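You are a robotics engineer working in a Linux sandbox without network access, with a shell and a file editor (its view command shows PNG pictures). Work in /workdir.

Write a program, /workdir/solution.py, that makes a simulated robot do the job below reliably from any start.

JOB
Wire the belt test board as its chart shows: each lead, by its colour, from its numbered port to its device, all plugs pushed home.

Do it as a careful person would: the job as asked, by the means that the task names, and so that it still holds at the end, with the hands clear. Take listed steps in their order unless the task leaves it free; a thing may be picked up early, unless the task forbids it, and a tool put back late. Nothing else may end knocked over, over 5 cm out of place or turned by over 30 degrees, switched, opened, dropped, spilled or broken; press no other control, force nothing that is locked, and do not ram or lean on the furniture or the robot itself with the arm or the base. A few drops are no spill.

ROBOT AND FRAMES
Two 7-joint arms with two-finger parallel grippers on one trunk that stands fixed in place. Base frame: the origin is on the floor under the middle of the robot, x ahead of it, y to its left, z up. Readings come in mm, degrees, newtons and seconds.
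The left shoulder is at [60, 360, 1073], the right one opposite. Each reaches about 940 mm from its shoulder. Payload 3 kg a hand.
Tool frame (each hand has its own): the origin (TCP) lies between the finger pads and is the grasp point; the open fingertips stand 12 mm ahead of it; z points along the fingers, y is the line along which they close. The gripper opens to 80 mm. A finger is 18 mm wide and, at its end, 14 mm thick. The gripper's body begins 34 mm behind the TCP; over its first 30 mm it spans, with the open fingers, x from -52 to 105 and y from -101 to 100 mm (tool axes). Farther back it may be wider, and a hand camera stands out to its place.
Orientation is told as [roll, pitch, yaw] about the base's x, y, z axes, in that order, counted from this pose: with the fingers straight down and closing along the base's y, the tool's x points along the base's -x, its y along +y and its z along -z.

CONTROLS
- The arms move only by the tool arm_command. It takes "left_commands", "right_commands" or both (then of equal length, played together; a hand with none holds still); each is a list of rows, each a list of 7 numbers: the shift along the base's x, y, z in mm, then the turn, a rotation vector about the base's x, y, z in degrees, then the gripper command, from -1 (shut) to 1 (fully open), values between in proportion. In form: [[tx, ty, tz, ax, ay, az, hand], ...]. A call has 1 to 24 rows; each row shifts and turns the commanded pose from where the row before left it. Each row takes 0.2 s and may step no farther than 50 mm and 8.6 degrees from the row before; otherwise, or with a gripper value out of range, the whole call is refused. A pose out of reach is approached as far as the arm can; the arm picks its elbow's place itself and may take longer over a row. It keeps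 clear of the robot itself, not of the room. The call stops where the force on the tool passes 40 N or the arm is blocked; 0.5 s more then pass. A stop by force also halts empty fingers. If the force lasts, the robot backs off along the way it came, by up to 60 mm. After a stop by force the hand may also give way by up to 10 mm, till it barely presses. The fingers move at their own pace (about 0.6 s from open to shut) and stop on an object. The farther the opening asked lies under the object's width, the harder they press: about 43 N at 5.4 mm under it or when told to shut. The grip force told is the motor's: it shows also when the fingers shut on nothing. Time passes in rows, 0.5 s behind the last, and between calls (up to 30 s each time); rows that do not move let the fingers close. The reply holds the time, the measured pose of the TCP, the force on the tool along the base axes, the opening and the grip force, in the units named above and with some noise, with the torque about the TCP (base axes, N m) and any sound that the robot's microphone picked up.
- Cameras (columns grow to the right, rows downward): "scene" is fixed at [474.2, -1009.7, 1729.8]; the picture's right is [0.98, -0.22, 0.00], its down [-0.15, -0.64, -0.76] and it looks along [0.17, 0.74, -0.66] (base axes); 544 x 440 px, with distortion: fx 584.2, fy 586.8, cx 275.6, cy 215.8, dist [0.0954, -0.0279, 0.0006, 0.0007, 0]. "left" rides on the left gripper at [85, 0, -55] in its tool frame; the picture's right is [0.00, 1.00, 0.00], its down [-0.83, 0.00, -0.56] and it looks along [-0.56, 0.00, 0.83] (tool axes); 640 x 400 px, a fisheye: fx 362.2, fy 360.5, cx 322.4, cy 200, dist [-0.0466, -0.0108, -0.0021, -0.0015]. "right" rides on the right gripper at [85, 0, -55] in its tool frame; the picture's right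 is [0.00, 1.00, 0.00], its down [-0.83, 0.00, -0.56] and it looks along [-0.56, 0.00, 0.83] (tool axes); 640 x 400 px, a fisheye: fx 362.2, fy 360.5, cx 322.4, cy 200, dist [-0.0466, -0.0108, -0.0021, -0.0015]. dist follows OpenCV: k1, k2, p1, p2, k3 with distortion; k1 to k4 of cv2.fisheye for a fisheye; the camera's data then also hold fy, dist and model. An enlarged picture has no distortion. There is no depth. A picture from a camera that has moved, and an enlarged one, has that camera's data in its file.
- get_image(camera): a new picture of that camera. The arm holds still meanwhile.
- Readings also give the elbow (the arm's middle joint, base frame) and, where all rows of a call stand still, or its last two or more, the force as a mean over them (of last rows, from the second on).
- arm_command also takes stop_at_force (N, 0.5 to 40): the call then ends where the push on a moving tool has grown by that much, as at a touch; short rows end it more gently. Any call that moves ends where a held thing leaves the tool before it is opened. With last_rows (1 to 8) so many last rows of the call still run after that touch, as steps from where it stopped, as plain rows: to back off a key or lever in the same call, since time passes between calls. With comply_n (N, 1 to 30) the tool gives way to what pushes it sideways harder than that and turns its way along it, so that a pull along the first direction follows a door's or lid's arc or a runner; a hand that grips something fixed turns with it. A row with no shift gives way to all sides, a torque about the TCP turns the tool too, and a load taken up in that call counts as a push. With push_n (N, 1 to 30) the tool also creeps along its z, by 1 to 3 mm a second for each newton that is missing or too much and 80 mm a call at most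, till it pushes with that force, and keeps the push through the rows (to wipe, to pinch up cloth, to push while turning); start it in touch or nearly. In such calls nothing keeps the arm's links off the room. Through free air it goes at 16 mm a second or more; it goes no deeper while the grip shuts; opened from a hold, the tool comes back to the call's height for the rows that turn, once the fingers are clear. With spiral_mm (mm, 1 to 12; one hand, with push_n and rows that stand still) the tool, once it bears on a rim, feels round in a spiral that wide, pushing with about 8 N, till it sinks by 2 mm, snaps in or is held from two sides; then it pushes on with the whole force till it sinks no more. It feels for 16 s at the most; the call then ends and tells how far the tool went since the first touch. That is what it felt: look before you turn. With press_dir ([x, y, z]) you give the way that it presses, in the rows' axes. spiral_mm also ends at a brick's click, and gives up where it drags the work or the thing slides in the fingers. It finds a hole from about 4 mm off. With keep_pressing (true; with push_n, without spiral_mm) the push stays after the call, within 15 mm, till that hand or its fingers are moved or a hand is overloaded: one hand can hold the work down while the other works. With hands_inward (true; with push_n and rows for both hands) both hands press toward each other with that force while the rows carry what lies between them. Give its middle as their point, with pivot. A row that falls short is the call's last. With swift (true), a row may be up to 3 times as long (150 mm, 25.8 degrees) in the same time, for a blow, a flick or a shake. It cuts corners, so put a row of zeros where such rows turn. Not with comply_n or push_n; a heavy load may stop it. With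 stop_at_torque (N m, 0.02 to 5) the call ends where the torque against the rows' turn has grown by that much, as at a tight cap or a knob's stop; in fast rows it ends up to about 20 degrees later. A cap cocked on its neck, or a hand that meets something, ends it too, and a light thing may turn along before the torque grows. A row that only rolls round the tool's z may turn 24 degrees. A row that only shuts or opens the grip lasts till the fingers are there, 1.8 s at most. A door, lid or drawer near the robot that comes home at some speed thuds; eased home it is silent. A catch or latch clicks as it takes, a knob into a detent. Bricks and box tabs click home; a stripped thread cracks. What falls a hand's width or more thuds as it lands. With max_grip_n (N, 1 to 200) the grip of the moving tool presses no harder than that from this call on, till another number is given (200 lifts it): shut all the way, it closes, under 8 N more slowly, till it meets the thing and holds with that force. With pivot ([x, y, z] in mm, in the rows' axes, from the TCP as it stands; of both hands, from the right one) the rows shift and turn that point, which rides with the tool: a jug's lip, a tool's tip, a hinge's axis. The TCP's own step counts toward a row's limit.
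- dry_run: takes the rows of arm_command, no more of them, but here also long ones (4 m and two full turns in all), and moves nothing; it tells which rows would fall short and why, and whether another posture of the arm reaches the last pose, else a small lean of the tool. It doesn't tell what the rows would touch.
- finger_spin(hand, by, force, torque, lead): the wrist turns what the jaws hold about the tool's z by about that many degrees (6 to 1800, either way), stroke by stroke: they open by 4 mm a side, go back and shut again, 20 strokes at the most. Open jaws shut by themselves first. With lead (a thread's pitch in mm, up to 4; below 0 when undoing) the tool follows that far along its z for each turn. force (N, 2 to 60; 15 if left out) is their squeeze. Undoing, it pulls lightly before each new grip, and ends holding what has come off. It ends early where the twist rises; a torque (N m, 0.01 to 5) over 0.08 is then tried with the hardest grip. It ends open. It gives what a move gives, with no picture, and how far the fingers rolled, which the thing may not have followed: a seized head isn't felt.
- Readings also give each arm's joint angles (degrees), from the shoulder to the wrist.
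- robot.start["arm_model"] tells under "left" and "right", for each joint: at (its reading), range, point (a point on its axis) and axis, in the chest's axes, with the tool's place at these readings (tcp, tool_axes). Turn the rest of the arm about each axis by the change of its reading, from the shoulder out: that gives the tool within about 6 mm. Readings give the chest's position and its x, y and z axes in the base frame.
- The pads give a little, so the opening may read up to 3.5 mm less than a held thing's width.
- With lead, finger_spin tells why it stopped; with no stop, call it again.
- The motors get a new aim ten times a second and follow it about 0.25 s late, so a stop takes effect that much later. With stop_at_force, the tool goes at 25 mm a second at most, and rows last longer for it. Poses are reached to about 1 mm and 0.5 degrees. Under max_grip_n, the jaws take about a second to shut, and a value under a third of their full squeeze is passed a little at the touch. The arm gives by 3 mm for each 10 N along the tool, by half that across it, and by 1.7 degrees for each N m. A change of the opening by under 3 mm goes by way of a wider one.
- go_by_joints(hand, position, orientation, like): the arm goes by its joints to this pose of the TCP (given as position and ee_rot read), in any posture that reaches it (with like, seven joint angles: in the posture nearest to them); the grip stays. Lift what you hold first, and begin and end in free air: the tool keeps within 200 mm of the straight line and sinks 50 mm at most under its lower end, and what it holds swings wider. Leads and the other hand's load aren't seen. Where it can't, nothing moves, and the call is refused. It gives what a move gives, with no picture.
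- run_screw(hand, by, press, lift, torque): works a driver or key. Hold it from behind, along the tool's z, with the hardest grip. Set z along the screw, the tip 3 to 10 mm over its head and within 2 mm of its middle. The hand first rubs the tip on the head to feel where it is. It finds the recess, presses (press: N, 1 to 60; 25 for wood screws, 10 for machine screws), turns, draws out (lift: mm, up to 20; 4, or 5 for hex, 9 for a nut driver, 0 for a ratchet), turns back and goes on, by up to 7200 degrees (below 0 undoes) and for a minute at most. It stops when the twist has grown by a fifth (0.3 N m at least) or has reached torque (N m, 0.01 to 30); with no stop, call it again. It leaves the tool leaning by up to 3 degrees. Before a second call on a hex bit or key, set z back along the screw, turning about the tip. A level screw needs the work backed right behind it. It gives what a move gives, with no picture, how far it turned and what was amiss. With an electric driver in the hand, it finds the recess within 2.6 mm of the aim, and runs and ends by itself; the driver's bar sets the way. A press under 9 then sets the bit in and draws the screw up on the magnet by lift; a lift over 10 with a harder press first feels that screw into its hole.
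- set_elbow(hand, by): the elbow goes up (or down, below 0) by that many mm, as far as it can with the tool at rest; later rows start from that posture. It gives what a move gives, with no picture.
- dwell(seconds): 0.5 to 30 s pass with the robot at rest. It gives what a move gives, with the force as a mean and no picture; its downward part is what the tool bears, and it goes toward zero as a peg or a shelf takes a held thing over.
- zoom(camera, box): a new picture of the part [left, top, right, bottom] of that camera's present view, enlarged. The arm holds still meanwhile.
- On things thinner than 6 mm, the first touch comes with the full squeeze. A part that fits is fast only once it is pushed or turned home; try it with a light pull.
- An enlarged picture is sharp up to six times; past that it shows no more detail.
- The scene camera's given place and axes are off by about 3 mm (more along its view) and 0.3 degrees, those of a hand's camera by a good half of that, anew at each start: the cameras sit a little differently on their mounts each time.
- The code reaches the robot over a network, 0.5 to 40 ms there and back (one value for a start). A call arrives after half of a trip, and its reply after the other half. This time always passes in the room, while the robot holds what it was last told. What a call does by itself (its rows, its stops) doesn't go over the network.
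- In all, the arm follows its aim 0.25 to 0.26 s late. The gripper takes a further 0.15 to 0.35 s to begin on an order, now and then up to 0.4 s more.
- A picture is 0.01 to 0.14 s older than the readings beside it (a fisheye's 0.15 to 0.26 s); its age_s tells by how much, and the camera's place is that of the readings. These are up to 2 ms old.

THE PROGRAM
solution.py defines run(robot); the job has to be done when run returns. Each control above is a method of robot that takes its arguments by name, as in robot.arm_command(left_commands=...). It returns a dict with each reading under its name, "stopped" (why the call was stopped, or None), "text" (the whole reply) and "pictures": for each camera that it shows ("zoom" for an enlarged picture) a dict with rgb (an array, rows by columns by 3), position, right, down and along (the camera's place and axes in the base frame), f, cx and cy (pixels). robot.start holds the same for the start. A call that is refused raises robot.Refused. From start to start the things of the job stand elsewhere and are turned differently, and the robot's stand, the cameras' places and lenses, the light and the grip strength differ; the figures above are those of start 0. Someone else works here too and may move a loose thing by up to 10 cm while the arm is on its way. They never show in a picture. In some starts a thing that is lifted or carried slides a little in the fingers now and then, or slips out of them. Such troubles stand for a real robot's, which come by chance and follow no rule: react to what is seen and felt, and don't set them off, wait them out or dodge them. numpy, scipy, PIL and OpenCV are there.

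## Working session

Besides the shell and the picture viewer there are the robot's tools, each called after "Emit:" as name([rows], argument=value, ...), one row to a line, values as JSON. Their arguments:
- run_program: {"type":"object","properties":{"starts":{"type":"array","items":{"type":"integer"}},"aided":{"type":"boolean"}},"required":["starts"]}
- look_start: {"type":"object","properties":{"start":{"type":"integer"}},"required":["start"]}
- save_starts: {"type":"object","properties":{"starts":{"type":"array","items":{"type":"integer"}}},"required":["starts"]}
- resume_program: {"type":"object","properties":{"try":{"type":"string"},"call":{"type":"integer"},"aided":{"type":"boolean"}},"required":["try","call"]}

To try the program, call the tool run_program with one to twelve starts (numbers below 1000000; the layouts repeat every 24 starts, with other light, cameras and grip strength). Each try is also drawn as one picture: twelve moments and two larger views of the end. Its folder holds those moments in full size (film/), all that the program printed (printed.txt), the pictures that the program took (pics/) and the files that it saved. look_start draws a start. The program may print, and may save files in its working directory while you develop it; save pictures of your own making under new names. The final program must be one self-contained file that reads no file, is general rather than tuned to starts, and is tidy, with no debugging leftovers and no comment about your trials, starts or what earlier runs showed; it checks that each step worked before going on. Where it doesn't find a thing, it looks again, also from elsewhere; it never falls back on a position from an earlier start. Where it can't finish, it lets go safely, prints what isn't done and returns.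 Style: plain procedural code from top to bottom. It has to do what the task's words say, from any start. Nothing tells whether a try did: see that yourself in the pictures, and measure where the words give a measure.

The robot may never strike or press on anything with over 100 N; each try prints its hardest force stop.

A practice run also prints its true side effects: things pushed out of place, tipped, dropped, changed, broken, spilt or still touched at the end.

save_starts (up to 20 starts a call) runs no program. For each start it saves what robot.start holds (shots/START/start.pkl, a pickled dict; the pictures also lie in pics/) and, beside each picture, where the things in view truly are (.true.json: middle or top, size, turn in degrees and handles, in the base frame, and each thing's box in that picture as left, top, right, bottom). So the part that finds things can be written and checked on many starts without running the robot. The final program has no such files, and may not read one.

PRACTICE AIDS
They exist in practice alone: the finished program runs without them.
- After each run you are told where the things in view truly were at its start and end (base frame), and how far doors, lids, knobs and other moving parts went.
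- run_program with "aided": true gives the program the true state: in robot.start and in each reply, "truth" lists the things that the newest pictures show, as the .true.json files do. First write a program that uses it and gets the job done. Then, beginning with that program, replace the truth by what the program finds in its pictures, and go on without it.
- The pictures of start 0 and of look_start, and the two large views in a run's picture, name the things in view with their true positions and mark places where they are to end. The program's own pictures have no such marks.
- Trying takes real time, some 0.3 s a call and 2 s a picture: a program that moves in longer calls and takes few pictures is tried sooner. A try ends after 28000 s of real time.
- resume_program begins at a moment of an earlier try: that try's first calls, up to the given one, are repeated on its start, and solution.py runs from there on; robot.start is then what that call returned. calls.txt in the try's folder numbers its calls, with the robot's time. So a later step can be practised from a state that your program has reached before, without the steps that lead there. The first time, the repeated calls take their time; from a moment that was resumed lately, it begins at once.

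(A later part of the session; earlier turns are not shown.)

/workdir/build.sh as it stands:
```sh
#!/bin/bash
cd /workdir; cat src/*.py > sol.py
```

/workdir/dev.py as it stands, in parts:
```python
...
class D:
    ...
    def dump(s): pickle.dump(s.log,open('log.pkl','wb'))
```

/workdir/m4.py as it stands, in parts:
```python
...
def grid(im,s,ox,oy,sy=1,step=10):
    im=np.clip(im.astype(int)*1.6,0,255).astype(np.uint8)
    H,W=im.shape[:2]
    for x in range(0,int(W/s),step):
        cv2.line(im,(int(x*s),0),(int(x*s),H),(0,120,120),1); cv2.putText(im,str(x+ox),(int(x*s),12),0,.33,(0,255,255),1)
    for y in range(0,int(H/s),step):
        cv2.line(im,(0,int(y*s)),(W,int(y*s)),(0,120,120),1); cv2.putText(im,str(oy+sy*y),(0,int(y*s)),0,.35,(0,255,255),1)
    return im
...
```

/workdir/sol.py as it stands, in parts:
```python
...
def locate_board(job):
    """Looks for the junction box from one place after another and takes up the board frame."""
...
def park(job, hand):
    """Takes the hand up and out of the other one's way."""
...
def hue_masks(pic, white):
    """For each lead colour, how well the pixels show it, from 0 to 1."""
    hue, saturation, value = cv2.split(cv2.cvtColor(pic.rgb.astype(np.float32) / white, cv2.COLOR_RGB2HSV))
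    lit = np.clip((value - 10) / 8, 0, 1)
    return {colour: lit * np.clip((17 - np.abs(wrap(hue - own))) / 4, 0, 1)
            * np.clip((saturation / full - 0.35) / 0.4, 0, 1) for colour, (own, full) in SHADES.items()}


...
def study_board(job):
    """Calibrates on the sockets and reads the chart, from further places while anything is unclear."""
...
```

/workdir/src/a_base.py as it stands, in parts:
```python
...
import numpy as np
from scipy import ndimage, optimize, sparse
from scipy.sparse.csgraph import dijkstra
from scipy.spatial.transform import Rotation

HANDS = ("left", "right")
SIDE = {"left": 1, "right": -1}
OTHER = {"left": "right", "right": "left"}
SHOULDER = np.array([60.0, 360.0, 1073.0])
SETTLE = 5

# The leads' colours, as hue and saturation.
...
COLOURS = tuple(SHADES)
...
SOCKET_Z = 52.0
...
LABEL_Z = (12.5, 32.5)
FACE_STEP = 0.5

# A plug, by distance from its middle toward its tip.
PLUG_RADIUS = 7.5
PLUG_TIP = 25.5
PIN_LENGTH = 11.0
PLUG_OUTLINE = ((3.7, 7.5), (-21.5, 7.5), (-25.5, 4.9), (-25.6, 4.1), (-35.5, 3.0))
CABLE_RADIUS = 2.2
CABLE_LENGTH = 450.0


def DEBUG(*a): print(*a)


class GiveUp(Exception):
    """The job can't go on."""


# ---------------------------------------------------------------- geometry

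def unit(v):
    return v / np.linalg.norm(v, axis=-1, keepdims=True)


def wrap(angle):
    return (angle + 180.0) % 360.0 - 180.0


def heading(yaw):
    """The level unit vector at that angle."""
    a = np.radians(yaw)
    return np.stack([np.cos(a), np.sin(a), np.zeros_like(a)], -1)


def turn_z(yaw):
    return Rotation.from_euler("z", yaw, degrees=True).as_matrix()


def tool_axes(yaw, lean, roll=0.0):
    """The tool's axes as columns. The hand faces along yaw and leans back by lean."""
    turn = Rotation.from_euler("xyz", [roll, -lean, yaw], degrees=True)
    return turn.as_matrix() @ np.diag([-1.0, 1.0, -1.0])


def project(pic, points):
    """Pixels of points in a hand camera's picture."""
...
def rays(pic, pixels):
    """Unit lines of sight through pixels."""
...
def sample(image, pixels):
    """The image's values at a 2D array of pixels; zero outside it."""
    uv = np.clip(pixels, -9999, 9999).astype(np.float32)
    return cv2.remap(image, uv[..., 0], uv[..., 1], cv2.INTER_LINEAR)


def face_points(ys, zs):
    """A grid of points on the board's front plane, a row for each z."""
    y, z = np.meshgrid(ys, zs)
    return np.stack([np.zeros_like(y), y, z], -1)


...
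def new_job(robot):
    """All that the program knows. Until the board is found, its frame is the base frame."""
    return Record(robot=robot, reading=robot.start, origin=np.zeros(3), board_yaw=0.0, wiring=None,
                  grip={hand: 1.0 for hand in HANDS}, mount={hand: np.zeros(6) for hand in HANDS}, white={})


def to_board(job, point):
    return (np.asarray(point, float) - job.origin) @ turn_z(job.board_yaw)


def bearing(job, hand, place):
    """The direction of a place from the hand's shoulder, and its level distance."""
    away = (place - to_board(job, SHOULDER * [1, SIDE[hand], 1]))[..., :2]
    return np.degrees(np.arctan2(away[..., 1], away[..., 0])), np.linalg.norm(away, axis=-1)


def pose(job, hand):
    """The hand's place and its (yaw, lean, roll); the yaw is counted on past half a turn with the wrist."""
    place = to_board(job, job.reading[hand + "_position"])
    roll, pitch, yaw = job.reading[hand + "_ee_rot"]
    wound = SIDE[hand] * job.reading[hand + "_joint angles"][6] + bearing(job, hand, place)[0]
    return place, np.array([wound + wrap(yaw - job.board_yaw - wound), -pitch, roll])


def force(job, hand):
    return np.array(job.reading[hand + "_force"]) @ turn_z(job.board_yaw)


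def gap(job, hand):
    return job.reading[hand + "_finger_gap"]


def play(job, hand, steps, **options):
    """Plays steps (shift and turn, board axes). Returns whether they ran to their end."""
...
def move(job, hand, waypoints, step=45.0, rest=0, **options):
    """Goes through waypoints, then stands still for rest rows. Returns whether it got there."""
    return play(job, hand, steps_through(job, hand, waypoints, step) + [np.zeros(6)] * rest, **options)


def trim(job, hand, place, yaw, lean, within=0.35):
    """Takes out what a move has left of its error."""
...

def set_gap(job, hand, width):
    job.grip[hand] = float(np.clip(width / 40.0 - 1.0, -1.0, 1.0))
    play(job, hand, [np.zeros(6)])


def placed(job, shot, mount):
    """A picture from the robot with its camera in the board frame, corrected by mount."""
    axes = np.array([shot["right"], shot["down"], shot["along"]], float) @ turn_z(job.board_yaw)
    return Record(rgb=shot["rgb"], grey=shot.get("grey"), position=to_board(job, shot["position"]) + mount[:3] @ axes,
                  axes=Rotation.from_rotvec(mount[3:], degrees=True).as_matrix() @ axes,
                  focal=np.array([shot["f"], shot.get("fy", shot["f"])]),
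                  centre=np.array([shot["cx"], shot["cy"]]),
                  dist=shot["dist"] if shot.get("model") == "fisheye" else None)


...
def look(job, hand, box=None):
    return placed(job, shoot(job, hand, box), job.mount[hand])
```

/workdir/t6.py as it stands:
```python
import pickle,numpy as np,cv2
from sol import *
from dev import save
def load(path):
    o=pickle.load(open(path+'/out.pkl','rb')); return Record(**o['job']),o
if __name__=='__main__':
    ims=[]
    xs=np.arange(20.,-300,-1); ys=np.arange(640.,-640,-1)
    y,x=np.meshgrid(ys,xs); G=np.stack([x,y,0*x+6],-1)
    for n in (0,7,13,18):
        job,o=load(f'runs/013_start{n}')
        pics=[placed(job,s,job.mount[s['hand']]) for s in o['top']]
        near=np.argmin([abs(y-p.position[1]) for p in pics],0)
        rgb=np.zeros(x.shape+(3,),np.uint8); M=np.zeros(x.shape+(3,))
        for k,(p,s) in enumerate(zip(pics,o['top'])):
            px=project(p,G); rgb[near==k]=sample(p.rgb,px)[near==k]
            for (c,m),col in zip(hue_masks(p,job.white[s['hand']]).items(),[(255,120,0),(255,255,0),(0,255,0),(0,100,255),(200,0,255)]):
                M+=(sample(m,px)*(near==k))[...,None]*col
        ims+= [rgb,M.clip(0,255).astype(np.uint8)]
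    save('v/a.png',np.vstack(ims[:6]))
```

View /workdir/v/a.png

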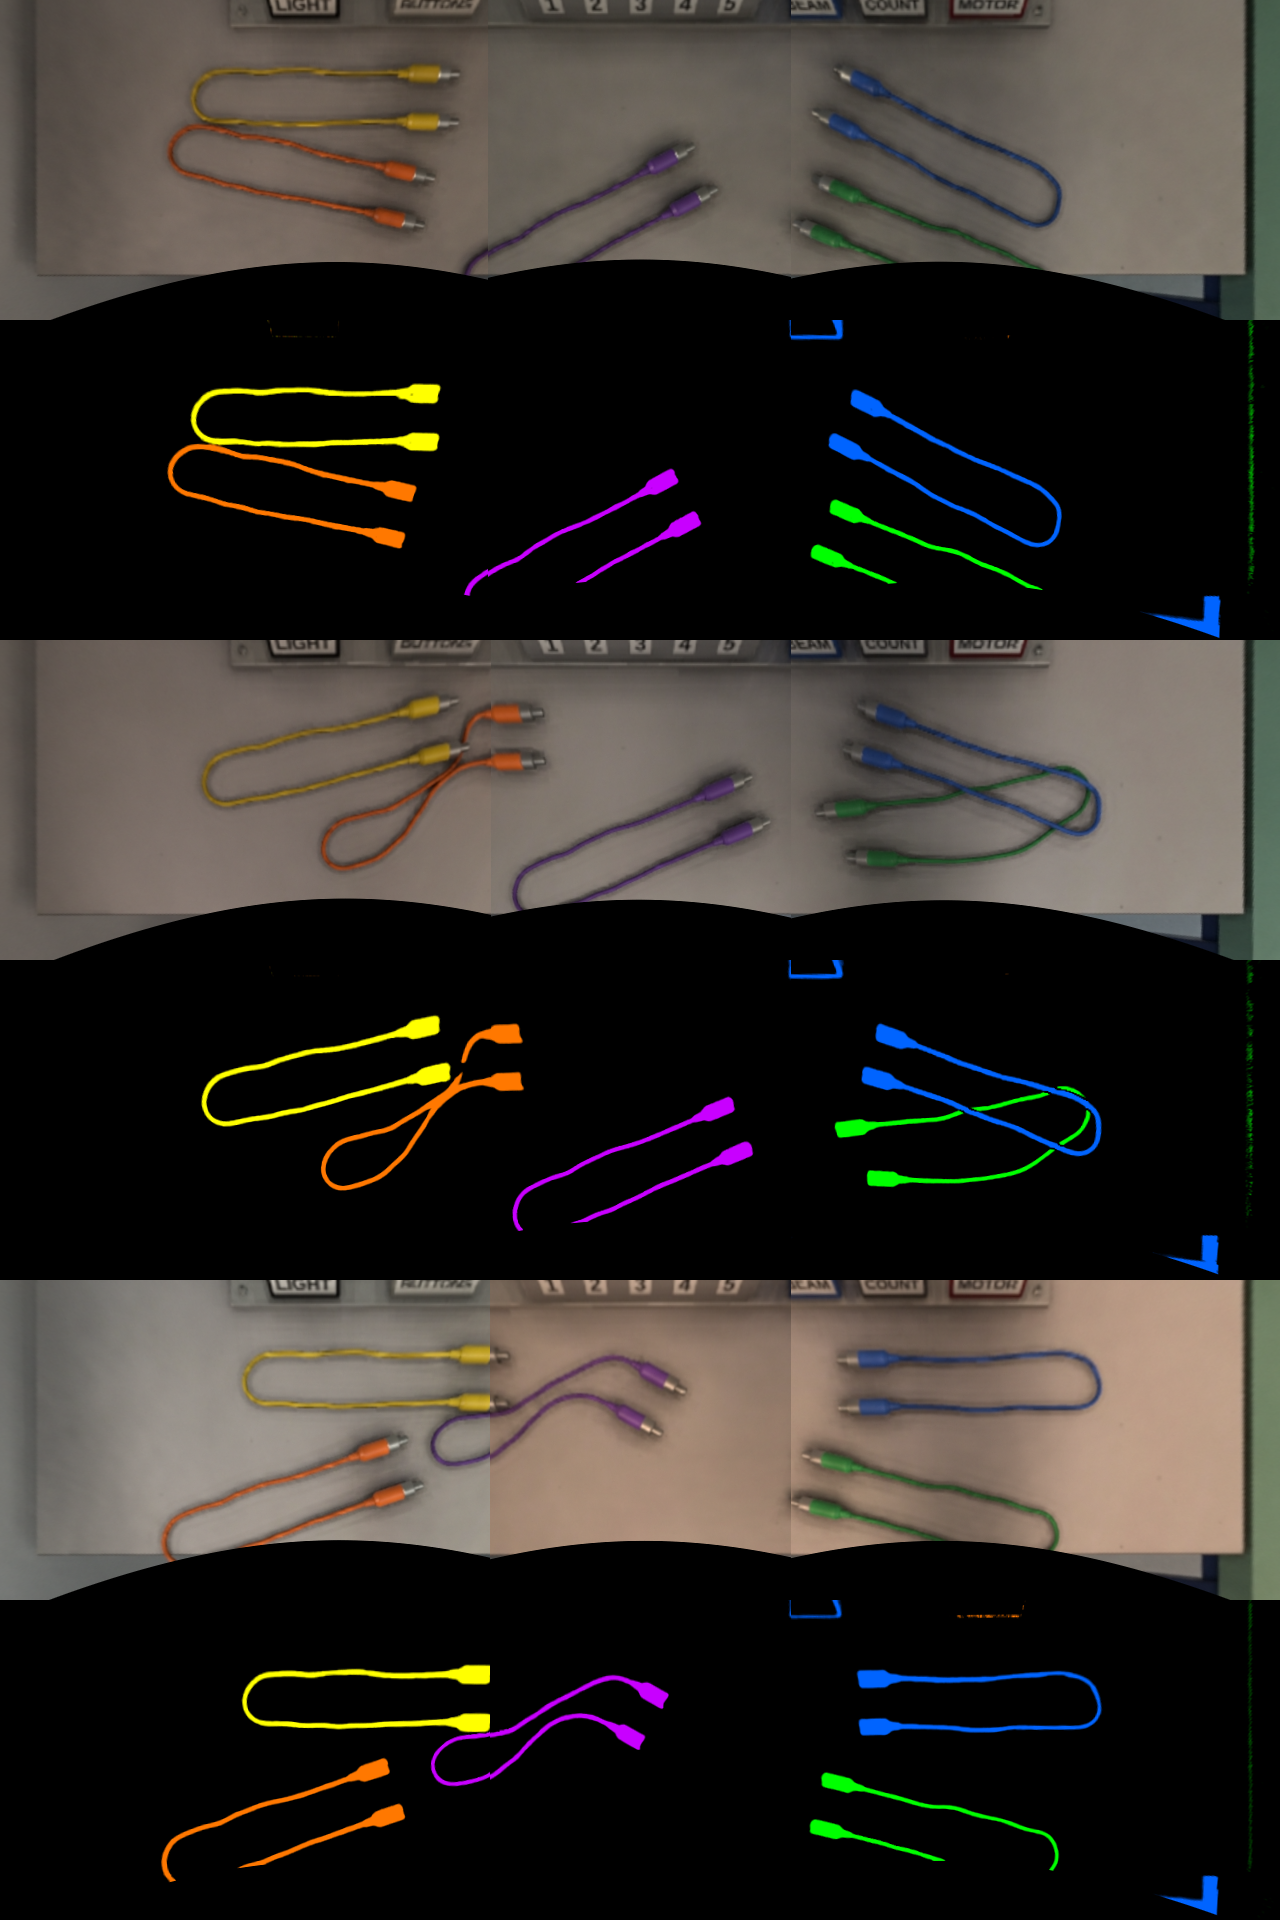

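```bash
cd /workdir && cat > src/d_survey.py <<'E'
# ---------------------------------------------------------------- seeing the leads

def map_points():
    """The bench in front of the board as a grid of points 1 mm apart, at a lying lead's height."""
    x, y = np.meshgrid(np.arange(-BENCH_DEPTH - 10, 0.0), np.arange(-BENCH_SIDE, BENCH_SIDE), indexing="ij")
    return np.stack([x, y, np.full_like(x, 6.0)], -1)


def cell(points):
    """The map's row and column at points; beyond the map, those of its rim."""
    return (np.clip(np.rint(points[..., 0] + BENCH_DEPTH + 10), 0, BENCH_DEPTH + 9).astype(int),
            np.clip(np.rint(points[..., 1] + BENCH_SIDE), 0, 2 * BENCH_SIDE - 1).astype(int))


def spread(places, yaws, ahead, aside):
    """For each place and yaw, the points that lie so far ahead of it and to its left."""
    yaws = np.asarray(yaws, float)[..., None]
    return (np.asarray(places)[..., None, :] + heading(yaws) * np.asarray(ahead)[..., None]
            + heading(yaws + 90) * np.asarray(aside)[..., None])


def patch(ahead, aside):
    """All pairs of the two ranges, as two flat arrays."""
    return [grid.ravel() for grid in np.meshgrid(ahead, aside)]


def plug_radius(along):
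    return np.interp(along, *np.transpose(PLUG_OUTLINE[::-1]))


def paint(job, masks, hand, pic, part):
    """Brings a part of the leads' maps up to date from a picture."""
    pixels = project(pic, map_points())
    part = part & ((pixels > 2) & (pixels < np.array(pic.grey.shape[::-1]) - 3)).all(-1)
    for colour, mask in hue_masks(pic, job.white[hand]).items():
        for y in job.plugged[colour]:
            ends = face_points([y - 10, y + 10], SOCKET_Z + np.array([-10.0, 10])).reshape(-1, 3)
            outline = project(pic, np.concatenate([ends, ends - [48, 0, 0]])).astype(np.int32)
            cv2.fillConvexPoly(mask, cv2.convexHull(outline), 0)
        masks[colour][part] = sample(mask, pixels)[part]
        masks[colour][-6:] = 0


def find_plugs(masks, colour, count):
    """Up to count loose plugs of a colour, the clearest first."""
    own = cv2.GaussianBlur(masks[colour], (0, 0), 0.8)
    others = np.max([masks[other] for other in COLOURS if other != colour], 0)
    along, aside = patch(np.arange(-38.0, 12, 1.5), np.arange(-12.0, 12.1, 1.5))
    depth = np.minimum(plug_radius(along) + 0.5 - np.abs(aside), PLUG_OUTLINE[0][0] + 1.0 - along)
    weight = np.clip(depth / 2.5, -1, 1) * (depth > -6)
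    along, aside, weight = along[weight != 0], aside[weight != 0], weight[weight != 0]

    def score(places, yaws):
        at = cell(spread(places, yaws, along, aside))
        hidden = others[at] * (weight > 0)
        return ((2 * own[at] - 1 + 1.4 * hidden) * weight).sum(-1) / np.abs(weight).sum()

    thickness = cv2.distanceTransform((own > 0.5).astype(np.uint8), cv2.DIST_L2, 5)
    points, found = map_points(), []
    while thickness.max() > 4.2 and len(found) < 12:
        middle = points[np.unravel_index(thickness.argmax(), thickness.shape)]
        thickness[np.linalg.norm(points - middle, axis=-1) < 14] = 0
        yaws = np.arange(-180.0, 180, 8)
        tries = spread(np.tile(middle, (len(yaws), 1)), yaws, *patch(np.arange(-2.0, 21, 2), [-2.0, 0, 2]))
        scores = score(tries, yaws[:, None])
        k, j = np.unravel_index(scores.argmax(), scores.shape)
        yaws = yaws[k] + np.arange(-9.0, 10, 1.5)
        tries = spread(np.tile(tries[k, j], (len(yaws), 1)), yaws, *patch(np.arange(-2.0, 3), np.arange(-2.1, 2.2, 0.7)))
        scores = score(tries, yaws[:, None])
        k, j = np.unravel_index(scores.argmax(), scores.shape)
        found.append(Record(colour=colour, place=tries[k, j] * [1, 1, 0], yaw=yaws[k], score=scores[k, j], seen=True))
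    plugs = []
    for plug in sorted(found, key=lambda plug: -plug.score):
        body = plug.place - 9 * heading(plug.yaw)
        if plug.score > 0.6 and all(np.linalg.norm(body - (p.place - 9 * heading(p.yaw))) > 12 for p in plugs):
            plugs.append(plug)
    return plugs[:count]


def cable_distance(masks, colour, start):
    """A map of the distance along a lead from start; it bridges places where something covers the lead."""
    own = (masks[colour] > 0.4).astype(np.uint8)
    covered = (np.max(list(masks.values()), 0) > 0.2) & (cv2.dilate(own, np.ones((17, 17), np.uint8)) > 0)
    way = cv2.dilate(own | covered, np.ones((5, 5), np.uint8))
    rows, columns = np.nonzero(own)
    distance = np.full(own.shape, np.inf)
    if len(rows):
        nearest = np.argmin(np.hypot(rows - cell(start)[0], columns - cell(start)[1]))
        reached = np.zeros_like(own)
        reached[rows[nearest], columns[nearest]] = 1
        shapes = [cv2.getStructuringElement(shape, (3, 3)) for shape in (cv2.MORPH_CROSS, cv2.MORPH_RECT)]
        steps = np.zeros(own.shape, np.uint16)
        for step in range(int(CABLE_LENGTH) + 60):
            steps += reached
            reached = cv2.dilate(reached, shapes[step % 2]) & way
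        distance = np.where((steps > 0) & (own > 0), steps.max() - steps.astype(float), np.inf)
    return distance


def loose_plugs(job, masks):
    """The plugs that are still to be plugged in. For one that isn't seen, its cable's last visible end stands in."""
    plugs = []
    for colour in COLOURS:
        count = 2 - len(job.plugged[colour])
        found = find_plugs(masks, colour, count) if count else []
        if len(found) < count and (masks[colour] > 0.5).sum() > 200:
            known = [plug.place for plug in found] + [np.array([-50.0, y, 0]) for y in job.plugged[colour]]
            distance = cable_distance(masks, colour, (known + [np.array([-150.0, 0, 0])])[0])
            end = np.unravel_index(np.where(np.isfinite(distance), distance, -1).argmax(), distance.shape)
            found.append(Record(colour=colour, place=map_points()[end] * [1, 1, 0], yaw=0.0, score=0.0, seen=False))
        plugs += found
    return plugs


def survey(job, first, shift=0.0):
    """Maps the leads from above. The first hand looks at the middle and its side, the other at its own."""
    y = map_points()[..., 1]
    masks = {colour: np.zeros(y.shape, np.float32) for colour in COLOURS}
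    park(job, OTHER[first])
    pics = []
    for hand, aside in ((first, 0.0), (first, 290.0), (OTHER[first], 290.0)):
        aside = SIDE[hand] * aside + shift
        travel(job, hand, np.array([-170.0, aside, 235]), 0.0, -7.0, rest=2)
        pics.append(look(job, hand))
        paint(job, masks, hand, pics[-1], SIDE[hand] * (y - shift) > 145 if len(pics) > 1 else np.isfinite(y))
    return masks


def plug_shade(pic, pixels, middle, axis):
    """How much of each pixel a plug's coloured part would fill."""
    along = np.unique([*np.arange(-35.5, 3.7, 2.0), *np.transpose(PLUG_OUTLINE)[0]])
    lines, offset = rays(pic, pixels), pic.position - middle
    reach = (along - offset @ axis) / (lines @ axis)[:, None]
    off_axis = offset + reach[..., None] * lines[:, None] - along[:, None] * axis
    depth = (plug_radius(along) - np.linalg.norm(off_axis, axis=-1)).max(1)
    return depth


def held_plug(job, hand, colour):
    """Where the plug is that the hand holds toward the board: its tip's place and its axis, or None."""
    place, (yaw, _, _) = pose(job, hand)
    pic = look(job, hand, (215, 190, 425, 400))
    mask = cv2.GaussianBlur(hue_masks(pic, job.white[hand])[colour], (0, 0), 2.0)
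    pixels = np.stack(patch(np.arange(120, 520, 6), np.arange(3, 640, 6)), -1)
    shown = mask[pixels[:, 1], pixels[:, 0]]
    expected = place + [-GRIP_AT, 0, PLUG_RADIUS - grasp_height(LEAN)]

    def plug(x):
        return expected + x[:3], tool_axes(yaw + x[4], x[3]) @ [-1.0, 0, 0]

    def misses(x, softness, near):
        fill = 0.5 + 0.5 * np.tanh(plug_shade(pic, pixels[near], *plug(x)) / softness)
        return np.concatenate([fill - shown[near], x / [12, 2, 6, 12, 3]])

    x = np.zeros(5)
    for softness, band in ((1.5, 9.0), (0.7, 3.0), (0.35, 1.5)):
        near = np.abs(plug_shade(pic, pixels, *plug(x))) < band
        x = optimize.least_squares(misses, x, args=(softness, near), loss="soft_l1", f_scale=0.3,
                                   diff_step=None, xtol=1e-3, ftol=1e-4).x
    depth = plug_shade(pic, pixels, *plug(x))
    inside, outside = shown[depth > 0.7].mean(), shown[(depth < -0.7) & (depth > -2.5)].mean()
    DEBUG("held", x.round(2), round(inside, 2), round(outside, 2), held=(pic, pixels, depth))
    if not inside - outside > 0.7:
        return None
    middle, axis = plug(x)
    return middle + PLUG_TIP * axis, axis


E
cat > src/e_plan.py <<'E'
# ---------------------------------------------------------------- planning

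def grasp_height(lean):
    """The height of the grasp point when the fingertips are just off the bench."""
    return 12.6 * np.cos(np.radians(lean)) + 9.0 * np.sin(np.radians(lean))


def wound_yaw(job, hand, places, yaws):
    """The yaws, counted on so that the wrist is nearest to the middle of its range."""
    middle = bearing(job, hand, places)[0] + SIDE[hand] * np.mean(WRIST_RANGE)
    return middle + wrap(yaws - middle)


def within_reach(job, hand, places, yaws, lean):
    """Whether the arm can take these poses in its ordinary posture."""
    fingers = heading(yaws) * np.sin(np.radians(lean)) - np.array([0, 0, np.cos(np.radians(lean))])
    out = places - to_board(job, SHOULDER * [1, SIDE[hand], 1])
    wrist = out - 207 * fingers - 88 * unit(out - fingers * (out * fingers).sum(-1, keepdims=True))
    twist = SIDE[hand] * (wound_yaw(job, hand, places, yaws) - bearing(job, hand, places)[0])
    return (np.linalg.norm(wrist, axis=-1) < ARM_LENGTH) & (twist > WRIST_RANGE[0]) & (twist < WRIST_RANGE[1])


def hand_points(places, yaws, lean, widths):
    """Points on the underside of the hand at these poses and openings."""
    parts = [(*patch([-13, 13], np.linspace(-90, 90, 13)), 33), (*patch([-20, 0, 20], [-105, -92, 92, 105]), 45),
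             (*patch([30, 52], [-14, 0, 14]), 45), (*patch([-70, -88, -105], [-22, 0, 22]), 42),
             (*patch([-9, 9], [-27, 27]), 25), (*patch([-9, 9], [-15.5, 15.5]), -12)]
    ahead, aside = (np.concatenate([part[k] for part in parts]).astype(float) for k in (0, 1))
    up = np.concatenate([np.full(len(part[0]), float(part[2])) for part in parts])
    aside = aside + np.sign(aside) * (up < 30) * widths[:, None] / 2
    cos, sin = np.cos(np.radians(lean)), np.sin(np.radians(lean))
    return spread(places, yaws, ahead * cos - up * sin, aside) + np.outer(ahead * sin + up * cos, [0, 0, 1])


def clashes(job, places, yaws, lean, widths):
    """Whether the hand would meet the board or leave the bench, and for each socket, a plug in it."""
    x, y, z = np.moveaxis(hand_points(places, yaws, lean, widths), -1, 0)
    ys = [socket.y for socket in job.sockets]
    by_board = (y > min(ys) - 75) & (y < max(ys) + 75)
    board = by_board & ((x > 25) | (x > -5) & (z < BOX_HEIGHT) | (x > -11) & (z < 8)) | (np.abs(y) > BENCH_SIDE - 15)
    low = (x > -50) & (z < SOCKET_Z + PLUG_RADIUS + 4)
    return board.any(1), {socket: (low & (np.abs(y - socket) < PLUG_RADIUS + 6)).any(1) for socket in ys}


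def is_clear(job, board, sockets):
    return ~np.any([board, *(sockets[y] for ys in job.plugged.values() for y in ys)], 0)


def clutter_map(masks, plugs):
    """What lies on the bench: 1 for cable and 3 for plugs, their bare ends included."""
    clutter = np.max(list(masks.values()), 0)
    for plug in plugs:
        if plug.seen:
            for along, radius in (((-24.0, PLUG_TIP - PIN_LENGTH), PLUG_RADIUS), ((0.0, PLUG_TIP), 4.0)):
                shape = patch(np.arange(*along, 0.5), np.arange(-radius, radius, 0.5))
                clutter[cell(spread(plug.place, plug.yaw, *shape))] = 3
    return clutter


def holds(masks, plug, distance):
    """Where a plug can be held, on its body or its cable: places, yaws toward its tip, distances from its middle."""
    back = np.array([-GRIP_AT, -GRIP_AT + 5, -GRIP_AT - 4] if plug.seen else [])
    places, yaws = plug.place - back[:, None] * heading(plug.yaw), np.full(len(back), plug.yaw)
    points = map_points() * [1, 1, 0]
    on_lead = np.isfinite(distance)
    points, distance = points[on_lead], distance[on_lead]
    for along in [*range(38 if plug.seen else 10, 110, 9), *range(110, 330, 18)]:
        ring = points[np.abs(distance - along) < 1.5]
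        while len(ring):
            here = np.linalg.norm(ring - ring[0], axis=1) < 7
            near = (np.linalg.norm(points - ring[here].mean(0), axis=1) < 11) & (np.abs(distance - along) < 14)
            ring = ring[~here]
            if 50 < near.sum() < 185:
                offsets = points[near] - points[near].mean(0)
                line = np.linalg.svd(offsets, full_matrices=False)[2][0]
                line *= -np.sign((offsets @ line) @ distance[near]) or 1
                places = np.vstack([places, points[near].mean(0)])
                yaws = np.append(yaws, np.degrees(np.arctan2(line[1], line[0])))
                back = np.append(back, along)
    return places, yaws, back


def grasps(job, masks, clutter, plug):
    """Ways to take hold of a plug or its cable, with their costs: a record of arrays for each lean of the hand."""
    distance = cable_distance(masks, plug.colour, plug.place)
    places, yaws, back = holds(masks, plug, distance)
    k, skew, shift = (grid.ravel() for grid in np.meshgrid(
        np.arange(len(back)), [0, 15, -15, 30, -30, 45, -45, 57, -57, 68, -68], [0, 3, -3, 8, -8, 17, -17, 27, -27]))
    on_body = back[k] < 20 if plug.seen else np.zeros(len(k), bool)
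    radius = np.where(on_body, PLUG_RADIUS, CABLE_RADIUS + 0.8)
    width = 2 * (10 * np.tan(np.radians(np.abs(skew))) + radius / np.cos(np.radians(skew)) + 4 + np.abs(shift))
    k, skew, shift, on_body, radius, width = (a[width <= 80] for a in (k, skew, shift, on_body, radius, width))
    yaw = yaws[k] + skew
    place = places[k] + shift[:, None] * heading(yaw + 90)

    ahead, aside = patch(np.arange(-10.0, 11, 2.5), np.arange(-1.0, 17, 2.5))
    under = sum(clutter[cell(spread(place, yaw, ahead, side * (aside + width[:, None] / 2)))].sum(1) for side in (1, -1))
    ahead, aside = patch(np.arange(-9.0, 10, 3), np.linspace(-0.5, 0.5, 21))
    between = spread(place, yaw, ahead, aside * width[:, None])
    own = np.abs(ndimage.minimum_filter(distance, 5)[cell(between)] - back[k, None]) < 25 + np.abs(skew[:, None]) / 2
    if plug.seen:
        offset = (between - plug.place) @ turn_z(plug.yaw)
        own |= on_body[:, None] & (np.abs(offset[..., 1]) < PLUG_RADIUS + 1.5) & (offset[..., 0] > 0)
    caught = (clutter[cell(between)] * ~own).sum(1) * width / 40
    cost = 0.22 * under + 0.6 * caught + (skew / 27) ** 2 + np.abs(shift) / 9
    cost += np.where(on_body, np.abs(back[k] + GRIP_AT) / 5, 1.0 + back[k] / 45)
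    cost += np.clip(-place[:, 0] - (BENCH_DEPTH - 18), 0, None)

    ways = []
    for lean, flip, extra in ((LEAN, 0, 0.0), (LEAN, 180, 0.5), (22.0, 0, 1.5), (22.0, 180, 1.5)):
        way = Record(place=place + [0, 0, grasp_height(lean)], yaw=yaw + flip, lean=lean, flip=flip, width=width,
                     back=back[k], on_body=on_body, cost=cost + extra)
        for spot, facing in job.misses:
            way.cost += 4 * ((np.linalg.norm(way.place - spot, axis=1) < 14) & (np.abs(wrap(way.yaw - facing)) < 25))
        board, way.sockets = clashes(job, way.place, way.yaw, lean, width)
        way.usable = {hand: is_clear(job, board, way.sockets) & within_reach(job, hand, way.place, way.yaw, lean)
                      for hand in HANDS}
        way.direct = on_body & (lean == LEAN and flip == 0)
        ways.append(way)
    return ways


def serves(job, hand, socket):
    """Whether the hand can push a plug home in that socket."""
    return within_reach(job, hand, np.array([-12.0, socket, SOCKET_Z + 6]), 0.0, LEAN)


def best_grasp(job, ways, socket, hands=HANDS, without=None):
    """The cheapest grasp that brings a plug toward a socket, at once or by laying it down elsewhere."""
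    best = Record(cost=NO_WAY)
    for way, hand in product(ways, hands):
        direct = way.direct & serves(job, hand, socket)
        usable = way.usable[hand] if without is None else way.usable[hand] & ~way.sockets[without]
        costs = np.where(usable, way.cost + np.where(direct, 0, RELAY_COST), NO_WAY)
        if len(costs) and costs.min() < best.cost:
            k = costs.argmin()
            best = Record(cost=costs[k], hand=hand, socket=socket, direct=direct[k], place=way.place[k], lean=way.lean,
                          yaw=wound_yaw(job, hand, way.place[k], way.yaw[k]), flip=way.flip, width=way.width[k],
                          back=way.back[k], on_body=way.on_body[k])
    return best


def open_sockets(job, colour):
    return [y for y in job.wiring[colour] if y not in job.plugged[colour]]


def next_grasp(job, masks, plugs):
    """The grasp to make now: an easy one, for a socket whose plug will least hinder what is left."""
    clutter = clutter_map(masks, plugs)
    ways = [grasps(job, masks, clutter, plug) for plug in plugs]
    best, lowest = None, NO_WAY
    for plug, own in zip(plugs, ways):
        for socket in open_sockets(job, plug.colour):
            grasp = best_grasp(job, own, socket)
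            cost = grasp.cost + (0 if plug.seen else 25) - (3 if plug.colour == job.last_colour else 0)
            for other, theirs in zip(plugs, ways):
                if other is not plug and cost < lowest:
                    goal = open_sockets(job, other.colour)[-1]
                    hindrance = best_grasp(job, theirs, goal, without=socket).cost - best_grasp(job, theirs, goal).cost
                    cost += min(1.5 * hindrance, 25) + (other.colour != plug.colour and abs(other.place[1] - socket) < 70)
            if grasp.cost < NO_WAY and cost < lowest:
                best, lowest = grasp, cost
                best.plug = plug
    return best


def relay_spot(job, masks, plugs, grasp):
    """Where to lay a plug down so that a hand can take it to its socket: the plug's place and yaw."""
    x, y, yaw = (grid.ravel() for grid in np.meshgrid(
        np.arange(-220.0, -99, 12), np.arange(-400.0, 401, 16), np.arange(-90.0, 91, 15)))
    spot = np.stack([x, y, np.full_like(x, grasp_height(LEAN))], -1)
    held = spot - grasp.back * heading(yaw)
    slack = 8 + min(grasp.back, 160) / 5
    good = within_reach(job, grasp.hand, held, yaw + grasp.flip, grasp.lean) & (held[:, 0] > 14 - BENCH_DEPTH)
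    good &= np.any([serves(job, hand, grasp.socket) & np.all(
        [within_reach(job, hand, spot + [slack, 0, 0], yaw + turn, LEAN) for turn in (-25, 25)], 0) for hand in HANDS], 0)
    spot, held, yaw = spot[good], held[good], yaw[good]
    widths = np.full(len(yaw), 30.0)
    good = is_clear(job, *clashes(job, held, yaw + grasp.flip, grasp.lean, widths))
    if not good.any():
        return None
    cost = np.where(good, 0.0, NO_WAY)
    for turn in (-20, 0, 20):
        cost += 1.5 * ~is_clear(job, *clashes(job, spot + [slack, 0, 0], yaw + turn, LEAN, widths))

    colour = grasp.plug.colour
    ours = np.minimum(cable_distance(masks, colour, grasp.plug.place) / 500, 1.0)
    clutter = clutter_map({**masks, colour: masks[colour] * ours}, [p for p in plugs if p is not grasp.plug])
    ahead, aside = patch(np.arange(-42.0, 31, 3), np.arange(-36.0, 37, 3))
    weight = np.exp(-((ahead + 6) / 26) ** 2 - (aside / 24) ** 2)
    cost += clutter[cell(spread(spot, yaw, ahead, aside))] @ weight / 4

    anchors = [np.array([-90.0, y, 0]) for y in job.plugged[colour]]
    toward = (anchors + [grasp.plug.place])[0] - (spot - 60 * heading(yaw)) * [1, 1, 0]
    length = np.linalg.norm(toward, axis=1)
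    cost += 1.2 * (1 + (unit(toward) * heading(yaw)).sum(1)) + np.abs(yaw) / 120 + length / 250
    cost += np.clip(length - (CABLE_LENGTH - 150), 0, None) / (8 if anchors else 80)
    cost += np.clip(-(spot - 70 * heading(yaw))[:, 0] - (BENCH_DEPTH - 30), 0, None) / 12
    for place, _ in job.relays:
        cost += 2.0 * (np.linalg.norm(spot - place, axis=1) < 35) * (colour == _)
    return spot[cost.argmin()], yaw[cost.argmin()]


E
cat > src/f_handle.py <<'E'
# ---------------------------------------------------------------- handling

def travel(job, hand, place, yaw, lean, rest=0):
    """Takes the empty hand to a pose over the bench, rising first where it is low."""
    now, (now_yaw, now_lean, _) = pose(job, hand)
    waypoints = [(np.array([now[0], now[1], CARRY_Z]), now_yaw, now_lean)] if now[2] < CARRY_Z - 5 else []
    if not move(job, hand, waypoints + [(place, yaw, lean)], rest=rest):
        return False
    return np.linalg.norm(pose(job, hand)[0] - place) < 10


def grip_width(job, hand, width):
    """Sets the opening that the next rows ask for."""
    job.grip[hand] = float(np.clip(width / 40.0 - 1.0, -1.0, 1.0))


def set_gap(job, hand, width):
    grip_width(job, hand, width)
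    play(job, hand, [np.zeros(6)])


def look_closer(job, masks, plugs, grasp):
    """Plans the grasp anew from right above it. None if the plug is no longer as it was seen."""
    hand, plug = grasp.hand, grasp.plug
    grip_width(job, hand, grasp.width)
    if not travel(job, hand, grasp.place * [1, 1, 0] + [0, 0, CARRY_Z], grasp.yaw, grasp.lean, rest=2):
        return None
    offset = (map_points() - grasp.place) @ turn_z(grasp.yaw)
    paint(job, masks, hand, look(job, hand), (np.abs(offset[..., 0] - 10) < 80) & (np.abs(offset[..., 1]) < 110))
    plugs[:] = loose_plugs(job, masks)
    same = [p for p in plugs if p.colour == plug.colour and np.linalg.norm(p.place - plug.place) < 15]
    if not same:
        return None
    plug = min(same, key=lambda p: np.linalg.norm(p.place - plug.place))
    ways = grasps(job, masks, clutter_map(masks, plugs), plug)
    for way in ways:
        way.cost += NO_WAY * (np.linalg.norm(way.place - grasp.place, axis=1) > 45)
    closer = best_grasp(job, ways, grasp.socket, [hand])
    closer.plug = plug
    return closer if closer.cost < grasp.cost + 6 else None


def lower(job, hand, height, limit):
    """Lowers the hand, slowly at the end, till it touches or is a little under that height."""
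    drop = pose(job, hand)[0][2] - height - 3.0
    count = int(max(1, np.ceil(drop / 3.0)))
    play(job, hand, [[0, 0, -drop / count, 0, 0, 0]] * count + [[0, 0, -1.0, 0, 0, 0]] * 6, stop_at_force=limit)
    return pose(job, hand)[0][2] - height


def take(job, grasp):
    """Goes down on the grasp and shuts the fingers. Returns whether they hold what was meant."""
    hand = grasp.hand
    over = grasp.place + [0, 0, 20]
    grip_width(job, hand, grasp.width)
    if not (move(job, hand, [(over * [1, 1, 0] + [0, 0, CARRY_Z], grasp.yaw, grasp.lean)])
            and move(job, hand, [(over, grasp.yaw, grasp.lean)], step=25.0)
            and trim(job, hand, over, grasp.yaw, grasp.lean, within=0.8)):
        return False
    short = lower(job, hand, grasp.place[2], 4.0)
    DEBUG("lowered", round(short, 1), force(job, hand).round(1), job.reading["stopped"])
    if short > (7.0 if grasp.on_body else 3.5):
        return False
    play(job, hand, [[0, 0, 0.4 + 0.25 * max(force(job, hand)[2], 0), 0, 0, 0]])
    set_gap(job, hand, 0)
    DEBUG("shut", gap(job, hand), job.reading[hand + "_grip_force"], force(job, hand).round(1), pose(job, hand)[0].round(1))
    return 11.5 < gap(job, hand) < 16 if grasp.on_body else 0.8 < gap(job, hand) < 16


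def carry(job, hand, place, yaw, lean, height):
    """Lifts what the hand holds, draws it clear of the board and takes it over a place."""
    now, (now_yaw, now_lean, _) = pose(job, hand)
    held = gap(job, hand)
    lane = np.clip((now[0] + place[0]) / 2, -170, -130)
    start = np.array([min(now[0], lane), now[1], height])
    legs = [[(now + [0, 0, 55], now_yaw, now_lean), (start, now_yaw, now_lean)],
            [(np.array([min(place[0], lane), place[1], height]), yaw, lean),
             (np.array([place[0], place[1], height]), yaw, lean)]]
    for leg in legs:
        arrived = move(job, hand, leg, step=25.0)
        DEBUG("carry", arrived, job.reading["stopped"], gap(job, hand), force(job, hand).round(1))
        if not arrived or gap(job, hand) < 0.5 * held or np.linalg.norm(force(job, hand)) > 8:
            return False
    return True


def let_go(job, hand):
    """Puts down what the hand holds, well inside the bench, opens and rises."""
    place, (yaw, lean, _) = pose(job, hand)
    if gap(job, hand) > 0.8 and place[2] > 35:
        spot = np.array([np.clip(place[0], -200, -165), place[1], max(place[2], 60)])
        move(job, hand, [(spot, yaw, lean), (spot * [1, 1, 0] + [0, 0, 38], yaw, lean)], step=20.0)
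        lower(job, hand, grasp_height(lean) + 4, 4.0)
    release(job, hand)


def release(job, hand):
    if job.grip[hand] < -0.95:
        set_gap(job, hand, gap(job, hand) + 12)
    place, (yaw, lean, _) = pose(job, hand)
    if place[2] < CARRY_Z:
        move(job, hand, [(place + [0, 0, 12], yaw, lean), (np.array([place[0], place[1], CARRY_Z]), yaw, lean)], step=25.0)


def relay(job, grasp, spot, yaw):
    """Lays the held plug, or the plug at the end of the held cable, down at spot."""
    hand = grasp.hand
    hanging = 0.0 if grasp.on_body else min(grasp.back, 230.0)
    held = spot - grasp.back * heading(yaw)
    held[2] = grasp_height(grasp.lean)
    facing = wound_yaw(job, hand, held, yaw + grasp.flip)
    over = held + 0.8 * max(hanging - 30, 0) * heading(yaw)
    job.relays.append((spot, grasp.plug.colour))
    if carry(job, hand, over, facing, grasp.lean, max(CARRY_Z, hanging + 55)):
        touch = over * [1, 1, 0] + [0, 0, max(hanging + 15, 60)]
        move(job, hand, [(touch, facing, grasp.lean), (held + [0, 0, 20], facing, grasp.lean)], step=18.0)
        lower(job, hand, held[2] + 4, 4.0)
    let_go(job, hand)


def heard_snap(job):
    return "snap" in job.reading["text"] or "click" in job.reading["text"]


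def push_home(job, hand, mouth, yaw, lean):
    """Pushes the held plug into a socket; with the hand at mouth, its tip is at the hole. Returns whether it is home."""
    ahead = np.array([1.0, 0, 0])
    if not (move(job, hand, [(mouth - 5 * ahead, yaw, lean)], step=12.0) and trim(job, hand, mouth - 5 * ahead, yaw, lean)):
        return False
    play(job, hand, [[1.25, 0, 0, 0, 0, 0]] * 8, stop_at_force=5.0)
    depth = (pose(job, hand)[0] - mouth)[0]
    DEBUG("enter", (pose(job, hand)[0] - mouth).round(1), force(job, hand).round(1), job.reading["stopped"])
    snapped = heard_snap(job)
    if depth < 3.0:
        way = [float(v) for v in turn_z(job.board_yaw) @ ahead]
        play(job, hand, [np.zeros(6)] * 3, push_n=12.0, spiral_mm=4.0, press_dir=way)
        depth = (pose(job, hand)[0] - mouth)[0]
        snapped |= heard_snap(job)
        DEBUG("spiral", (pose(job, hand)[0] - mouth).round(1), force(job, hand).round(1), job.reading["stopped"], snapped)
        if depth < 3.0:
            return False
    for _ in range(3):
        play(job, hand, [[1.0, 0, 0, 0, 0, 0]] * int(max(PIN_LENGTH - depth, 0) + 5),
             stop_at_force=float(np.clip(PUSH_FORCE + force(job, hand)[0], 4, PUSH_FORCE)))
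        depth = (pose(job, hand)[0] - mouth)[0]
        snapped |= heard_snap(job)
        DEBUG("push", (pose(job, hand)[0] - mouth).round(1), force(job, hand).round(1), job.reading["stopped"], snapped)
        if snapped and force(job, hand)[0] < -8 or depth > PIN_LENGTH + 3:
            break
    play(job, hand, [[0.2 * min(force(job, hand)[0], 0), 0, 0, 0, 0, 0]])
    DEBUG("eased", (pose(job, hand)[0] - mouth).round(1), force(job, hand).round(1))
    return snapped and depth > PIN_LENGTH - 3


def plug_in(job, grasp):
    """Takes the held plug to its socket and pushes it home. Returns whether it is home."""
    hand, socket = grasp.hand, np.array([0.0, grasp.socket, SOCKET_Z])
    before = socket + [GRIP_AT - PLUG_TIP - 25, 0, grasp_height(LEAN) - PLUG_RADIUS]
    if carry(job, hand, before - [25, 0, 0], 0.0, LEAN, CARRY_Z):
        for _ in range(2):
            if not move(job, hand, [(before, 0.0, LEAN)], step=20.0, rest=SETTLE):
                break
            held = held_plug(job, hand, grasp.plug.colour)
            if held is None:
                break
            place, (yaw, lean, _) = pose(job, hand)
            tip, axis = held
            pitch = np.degrees(np.arcsin(axis[2]))
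            level = np.clip(lean - pitch, LEAN - 6, LEAN + 14)
            reach = tool_axes(0.0, level) @ tool_axes(*pose(job, hand)[1]).T @ (tip - place)
            if abs(pitch + level - lean) > 4 or reach[0] < PIN_LENGTH + 13:
                break
            if push_home(job, hand, socket - reach, 0.0, level):
                release(job, hand)
                return True
            place, (yaw, lean, _) = pose(job, hand)
            move(job, hand, [(place - [18, 0, 0], yaw, lean)], step=4.0)
    let_go(job, hand)
    return False


E
cat > src/g_run.py <<'E'
# ---------------------------------------------------------------- the job

def wire(job):
    """Handles one plug after another till all are home."""
    hand, shift = "right", 0.0
    for _ in range(MOST_TURNS):
        masks = survey(job, hand, shift)
        if not any(open_sockets(job, colour) for colour in COLOURS):
            return
        plugs = loose_plugs(job, masks)
        grasp = next_grasp(job, masks, plugs)
        DEBUG("plan", plan=(job, masks, plugs, grasp))
        if grasp is None:
            shift = 70.0 if shift <= 0 else -70.0
            continue
        hand = grasp.hand
        park(job, OTHER[hand])
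        closer = look_closer(job, masks, plugs, grasp)
        spot = relay_spot(job, masks, plugs, closer) if closer and not closer.direct else None
        DEBUG("closer", plan=(job, masks, plugs, closer), spot=spot)
        if closer is None or not (closer.direct or spot):
            job.misses.append((grasp.place, grasp.yaw))
            continue
        job.last_colour = closer.plug.colour
        if not take(job, closer):
            job.misses.append((closer.place, closer.yaw))
            release(job, hand)
        elif not closer.direct:
            relay(job, closer, *spot)
        elif plug_in(job, closer):
            job.plugged[closer.plug.colour].append(closer.socket)


def run(robot):
    job = new_job(robot)
    try:
        park(job, "right")
        locate_board(job)
        study_board(job)
        wire(job)
    except (GiveUp, robot.Refused) as trouble:
        print("Stopped:", trouble)
    for hand in HANDS:
        park(job, hand)
    DEBUG("end", job.plugged, job.reading["t"])
E
python3 - <<'E'
s=open('/workdir/src/a_base.py').read()
a=s.index('def set_gap('); b=s.index('def placed(')
s=s[:a]+s[b:]
s=s.replace("white={})","white={},\n                  plugged={colour: [] for colour in COLOURS}, misses=[], relays=[], last_colour=None)")
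s=s.replace("def DEBUG(*a): print(*a)","from dbg import DEBUG")
s=s.replace("CABLE_LENGTH = 450.0\n","""CABLE_LENGTH = 450.0

# Handling.
GRIP_AT = -7.0
LEAN = 10.0
CARRY_Z = 115.0
PUSH_FORCE = 20.0
RELAY_COST = 5.0
NO_WAY = 1000.0
MOST_TURNS = 30
""")
s=s.replace("SETTLE = 5\n","ARM_LENGTH = 700.0\nWRIST_RANGE = (-195.0, 112.0)\nSETTLE = 5\n")
s=s.replace("FACE_STEP = 0.5\n","FACE_STEP = 0.5\nBOX_HEIGHT = 90.0\nBENCH_DEPTH = 257\nBENCH_SIDE = 600\n")
s=s.replace("from scipy import ndimage, optimize, sparse\nfrom scipy.sparse.csgraph import dijkstra\n","from scipy import ndimage, optimize\n")
open('/workdir/src/a_base.py','w').write(s)
E
cat > dbg.py <<'E'
"""Development only: logging and plan pictures."""
import numpy as np, cv2, pickle, time, sys
N=[0]; T0=time.time()
COL={'orange':(0,120,255),'yellow':(0,255,255),'green':(0,220,0),'blue':(255,110,0),'purple':(255,0,190)}
def px(p): return (int(round((600-p[1]))),int(round((30-p[0]))))
def draw(job,masks,plugs,g,spot):
    import sol as S
    im=np.zeros((310,1200,3),np.float32)
    for c,m in masks.items(): im[31:31+m.shape[0]]+=m[::-1,::-1,None]*np.array(COL[c])*.8
    im=im.clip(0,255).astype(np.uint8)
    cv2.line(im,(0,30),(1200,30),(90,90,90)); cv2.line(im,(0,287),(1200,287),(60,60,60))
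    for s in job.sockets: cv2.circle(im,px((0,s.y)),4,(150,150,150))
    for c,ys in job.plugged.items():
        for y in ys: cv2.rectangle(im,px((0,y+7)),px((-36,y-7)),COL[c],2)
    for p in plugs:
        if p.seen: cv2.line(im,px(p.place),px(p.place+25*S.heading(p.yaw)),(255,255,255),2)
        else: cv2.circle(im,px(p.place),8,(255,255,255))
        cv2.putText(im,'%d'%(p.score*100),px(p.place+[8,-8,0]),0,.33,(200,200,200))
    t='none'
    if g is not None:
        for sd in (1,-1):
            q=S.spread(g.place,g.yaw,np.array([-9,9,9,-9.]),sd*(g.width/2+np.array([0,0,15.5,15.5])))
            cv2.polylines(im,[np.array([px(a) for a in q])],True,(0,0,255),1)
        q=S.spread(g.place,g.yaw,np.array([-13,13,13,-13.]),np.array([-105,-105,105,105.]))
        cv2.polylines(im,[np.array([px(a) for a in q])],True,(0,0,130),1)
        t='%s %s->%d %s cost %.1f yaw %d lean %d flip %d w %d back %d at %d,%d'%(g.hand,g.plug.colour,g.socket,'direct' if g.direct else 'relay',g.cost,g.yaw,g.lean,g.flip,g.width,g.back,g.place[0],g.place[1])
    if spot:
        cv2.arrowedLine(im,px(spot[0]-30*S.heading(spot[1])),px(spot[0]+25*S.heading(spot[1])),(255,255,0),1); t+=' spot %d,%d,%d'%(spot[0][0],spot[0][1],spot[1])
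    cv2.putText(im,'%d %s'%(N[0],t),(5,16),0,.55,(255,255,255))
    return im,t
def DEBUG(*a,plan=None,spot=None,held=None):
    a=list(a)
    if plan:
        job,masks,plugs,g=plan
        if a[0]=='plan': N[0]+=1
        im,t=draw(job,masks,plugs,g,spot); cv2.imwrite('%s%02d.png'%(a[0],N[0]),im)
        a+=[N[0],'t=%.0f'%job.reading['t'],'real %.0f'%(time.time()-T0),t]
        pickle.dump(({k:v for k,v in vars(job).items() if k not in('robot','reading')},{c:(m*255).astype(np.uint8) for c,m in masks.items()}),open('%s%02d.pkl'%(a[0],N[0]),'wb'))
    if held:
        pic,pixels,depth=held; im=pic.rgb[...,::-1].copy()
        for p in pixels[np.abs(depth)<.25]: cv2.circle(im,(int(p[0]),int(p[1])),1,(255,255,255),-1)
        cv2.imwrite('held%02d.png'%N[0],im[::-1,::-1][:,100:540])
    with open('log.txt','a') as f: print(*a,file=f)
    if a[0]=='end': print(*a)
E
./build.sh; cat > t7.py <<'E'
from t6 import *
import time,dbg,os
os.chdir('v')
ims=[]
for n in (0,7,13,18):
    job,o=load(f'../runs/013_start{n}')
    job.plugged={c:[] for c in COLOURS}; job.misses=[]; job.relays=[]; job.last_colour=None
    y=map_points()[...,1]; masks={c:np.zeros(y.shape,np.float32) for c in COLOURS}
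    t=time.time()
    for k,s in enumerate(o['top']):
        p=placed(job,s,job.mount[s['hand']]); paint(job,masks,s['hand'],p,SIDE[s['hand']]*y>145 if k else np.isfinite(y))
    t1=time.time(); plugs=loose_plugs(job,masks); t2=time.time()
    g=next_grasp(job,masks,plugs); t3=time.time()
    sp=relay_spot(job,masks,plugs,g)
    print(t1-t,t2-t1,t3-t2,time.time()-t3)
    ims.append(dbg.draw(job,masks,plugs,g,sp)[0])
    cl=clutter_map(masks,plugs)
    for p in plugs:
        w=grasps(job,masks,cl,p)
        for s in job.wiring[p.colour]:
            b=best_grasp(job,w,s); b.plug=p
            print('  ',p.place.round(),p.yaw,dbg.draw(job,masks,plugs,b,None)[1] if b.cost<999 else 'none')
cv2.imwrite('a.png',np.vstack(ims))
E
python3 t7.py
```

```text
0.4426412582397461 2.334803342819214 2.261340379714966 1.107896327972412
   [-199.  241.    0.] -103.0 left orange->0 direct cost 0.0 yaw -103 lean 10 flip 0 w 23 back 7 at -197,248
   [-199.  241.    0.] -103.0 left orange->-345 relay cost 5.0 yaw -103 lean 10 flip 0 w 23 back 7 at -197,248
   [-153.  231.    0.] -103.0 left orange->0 direct cost 0.0 yaw -103 lean 10 flip 0 w 23 back 7 at -151,237
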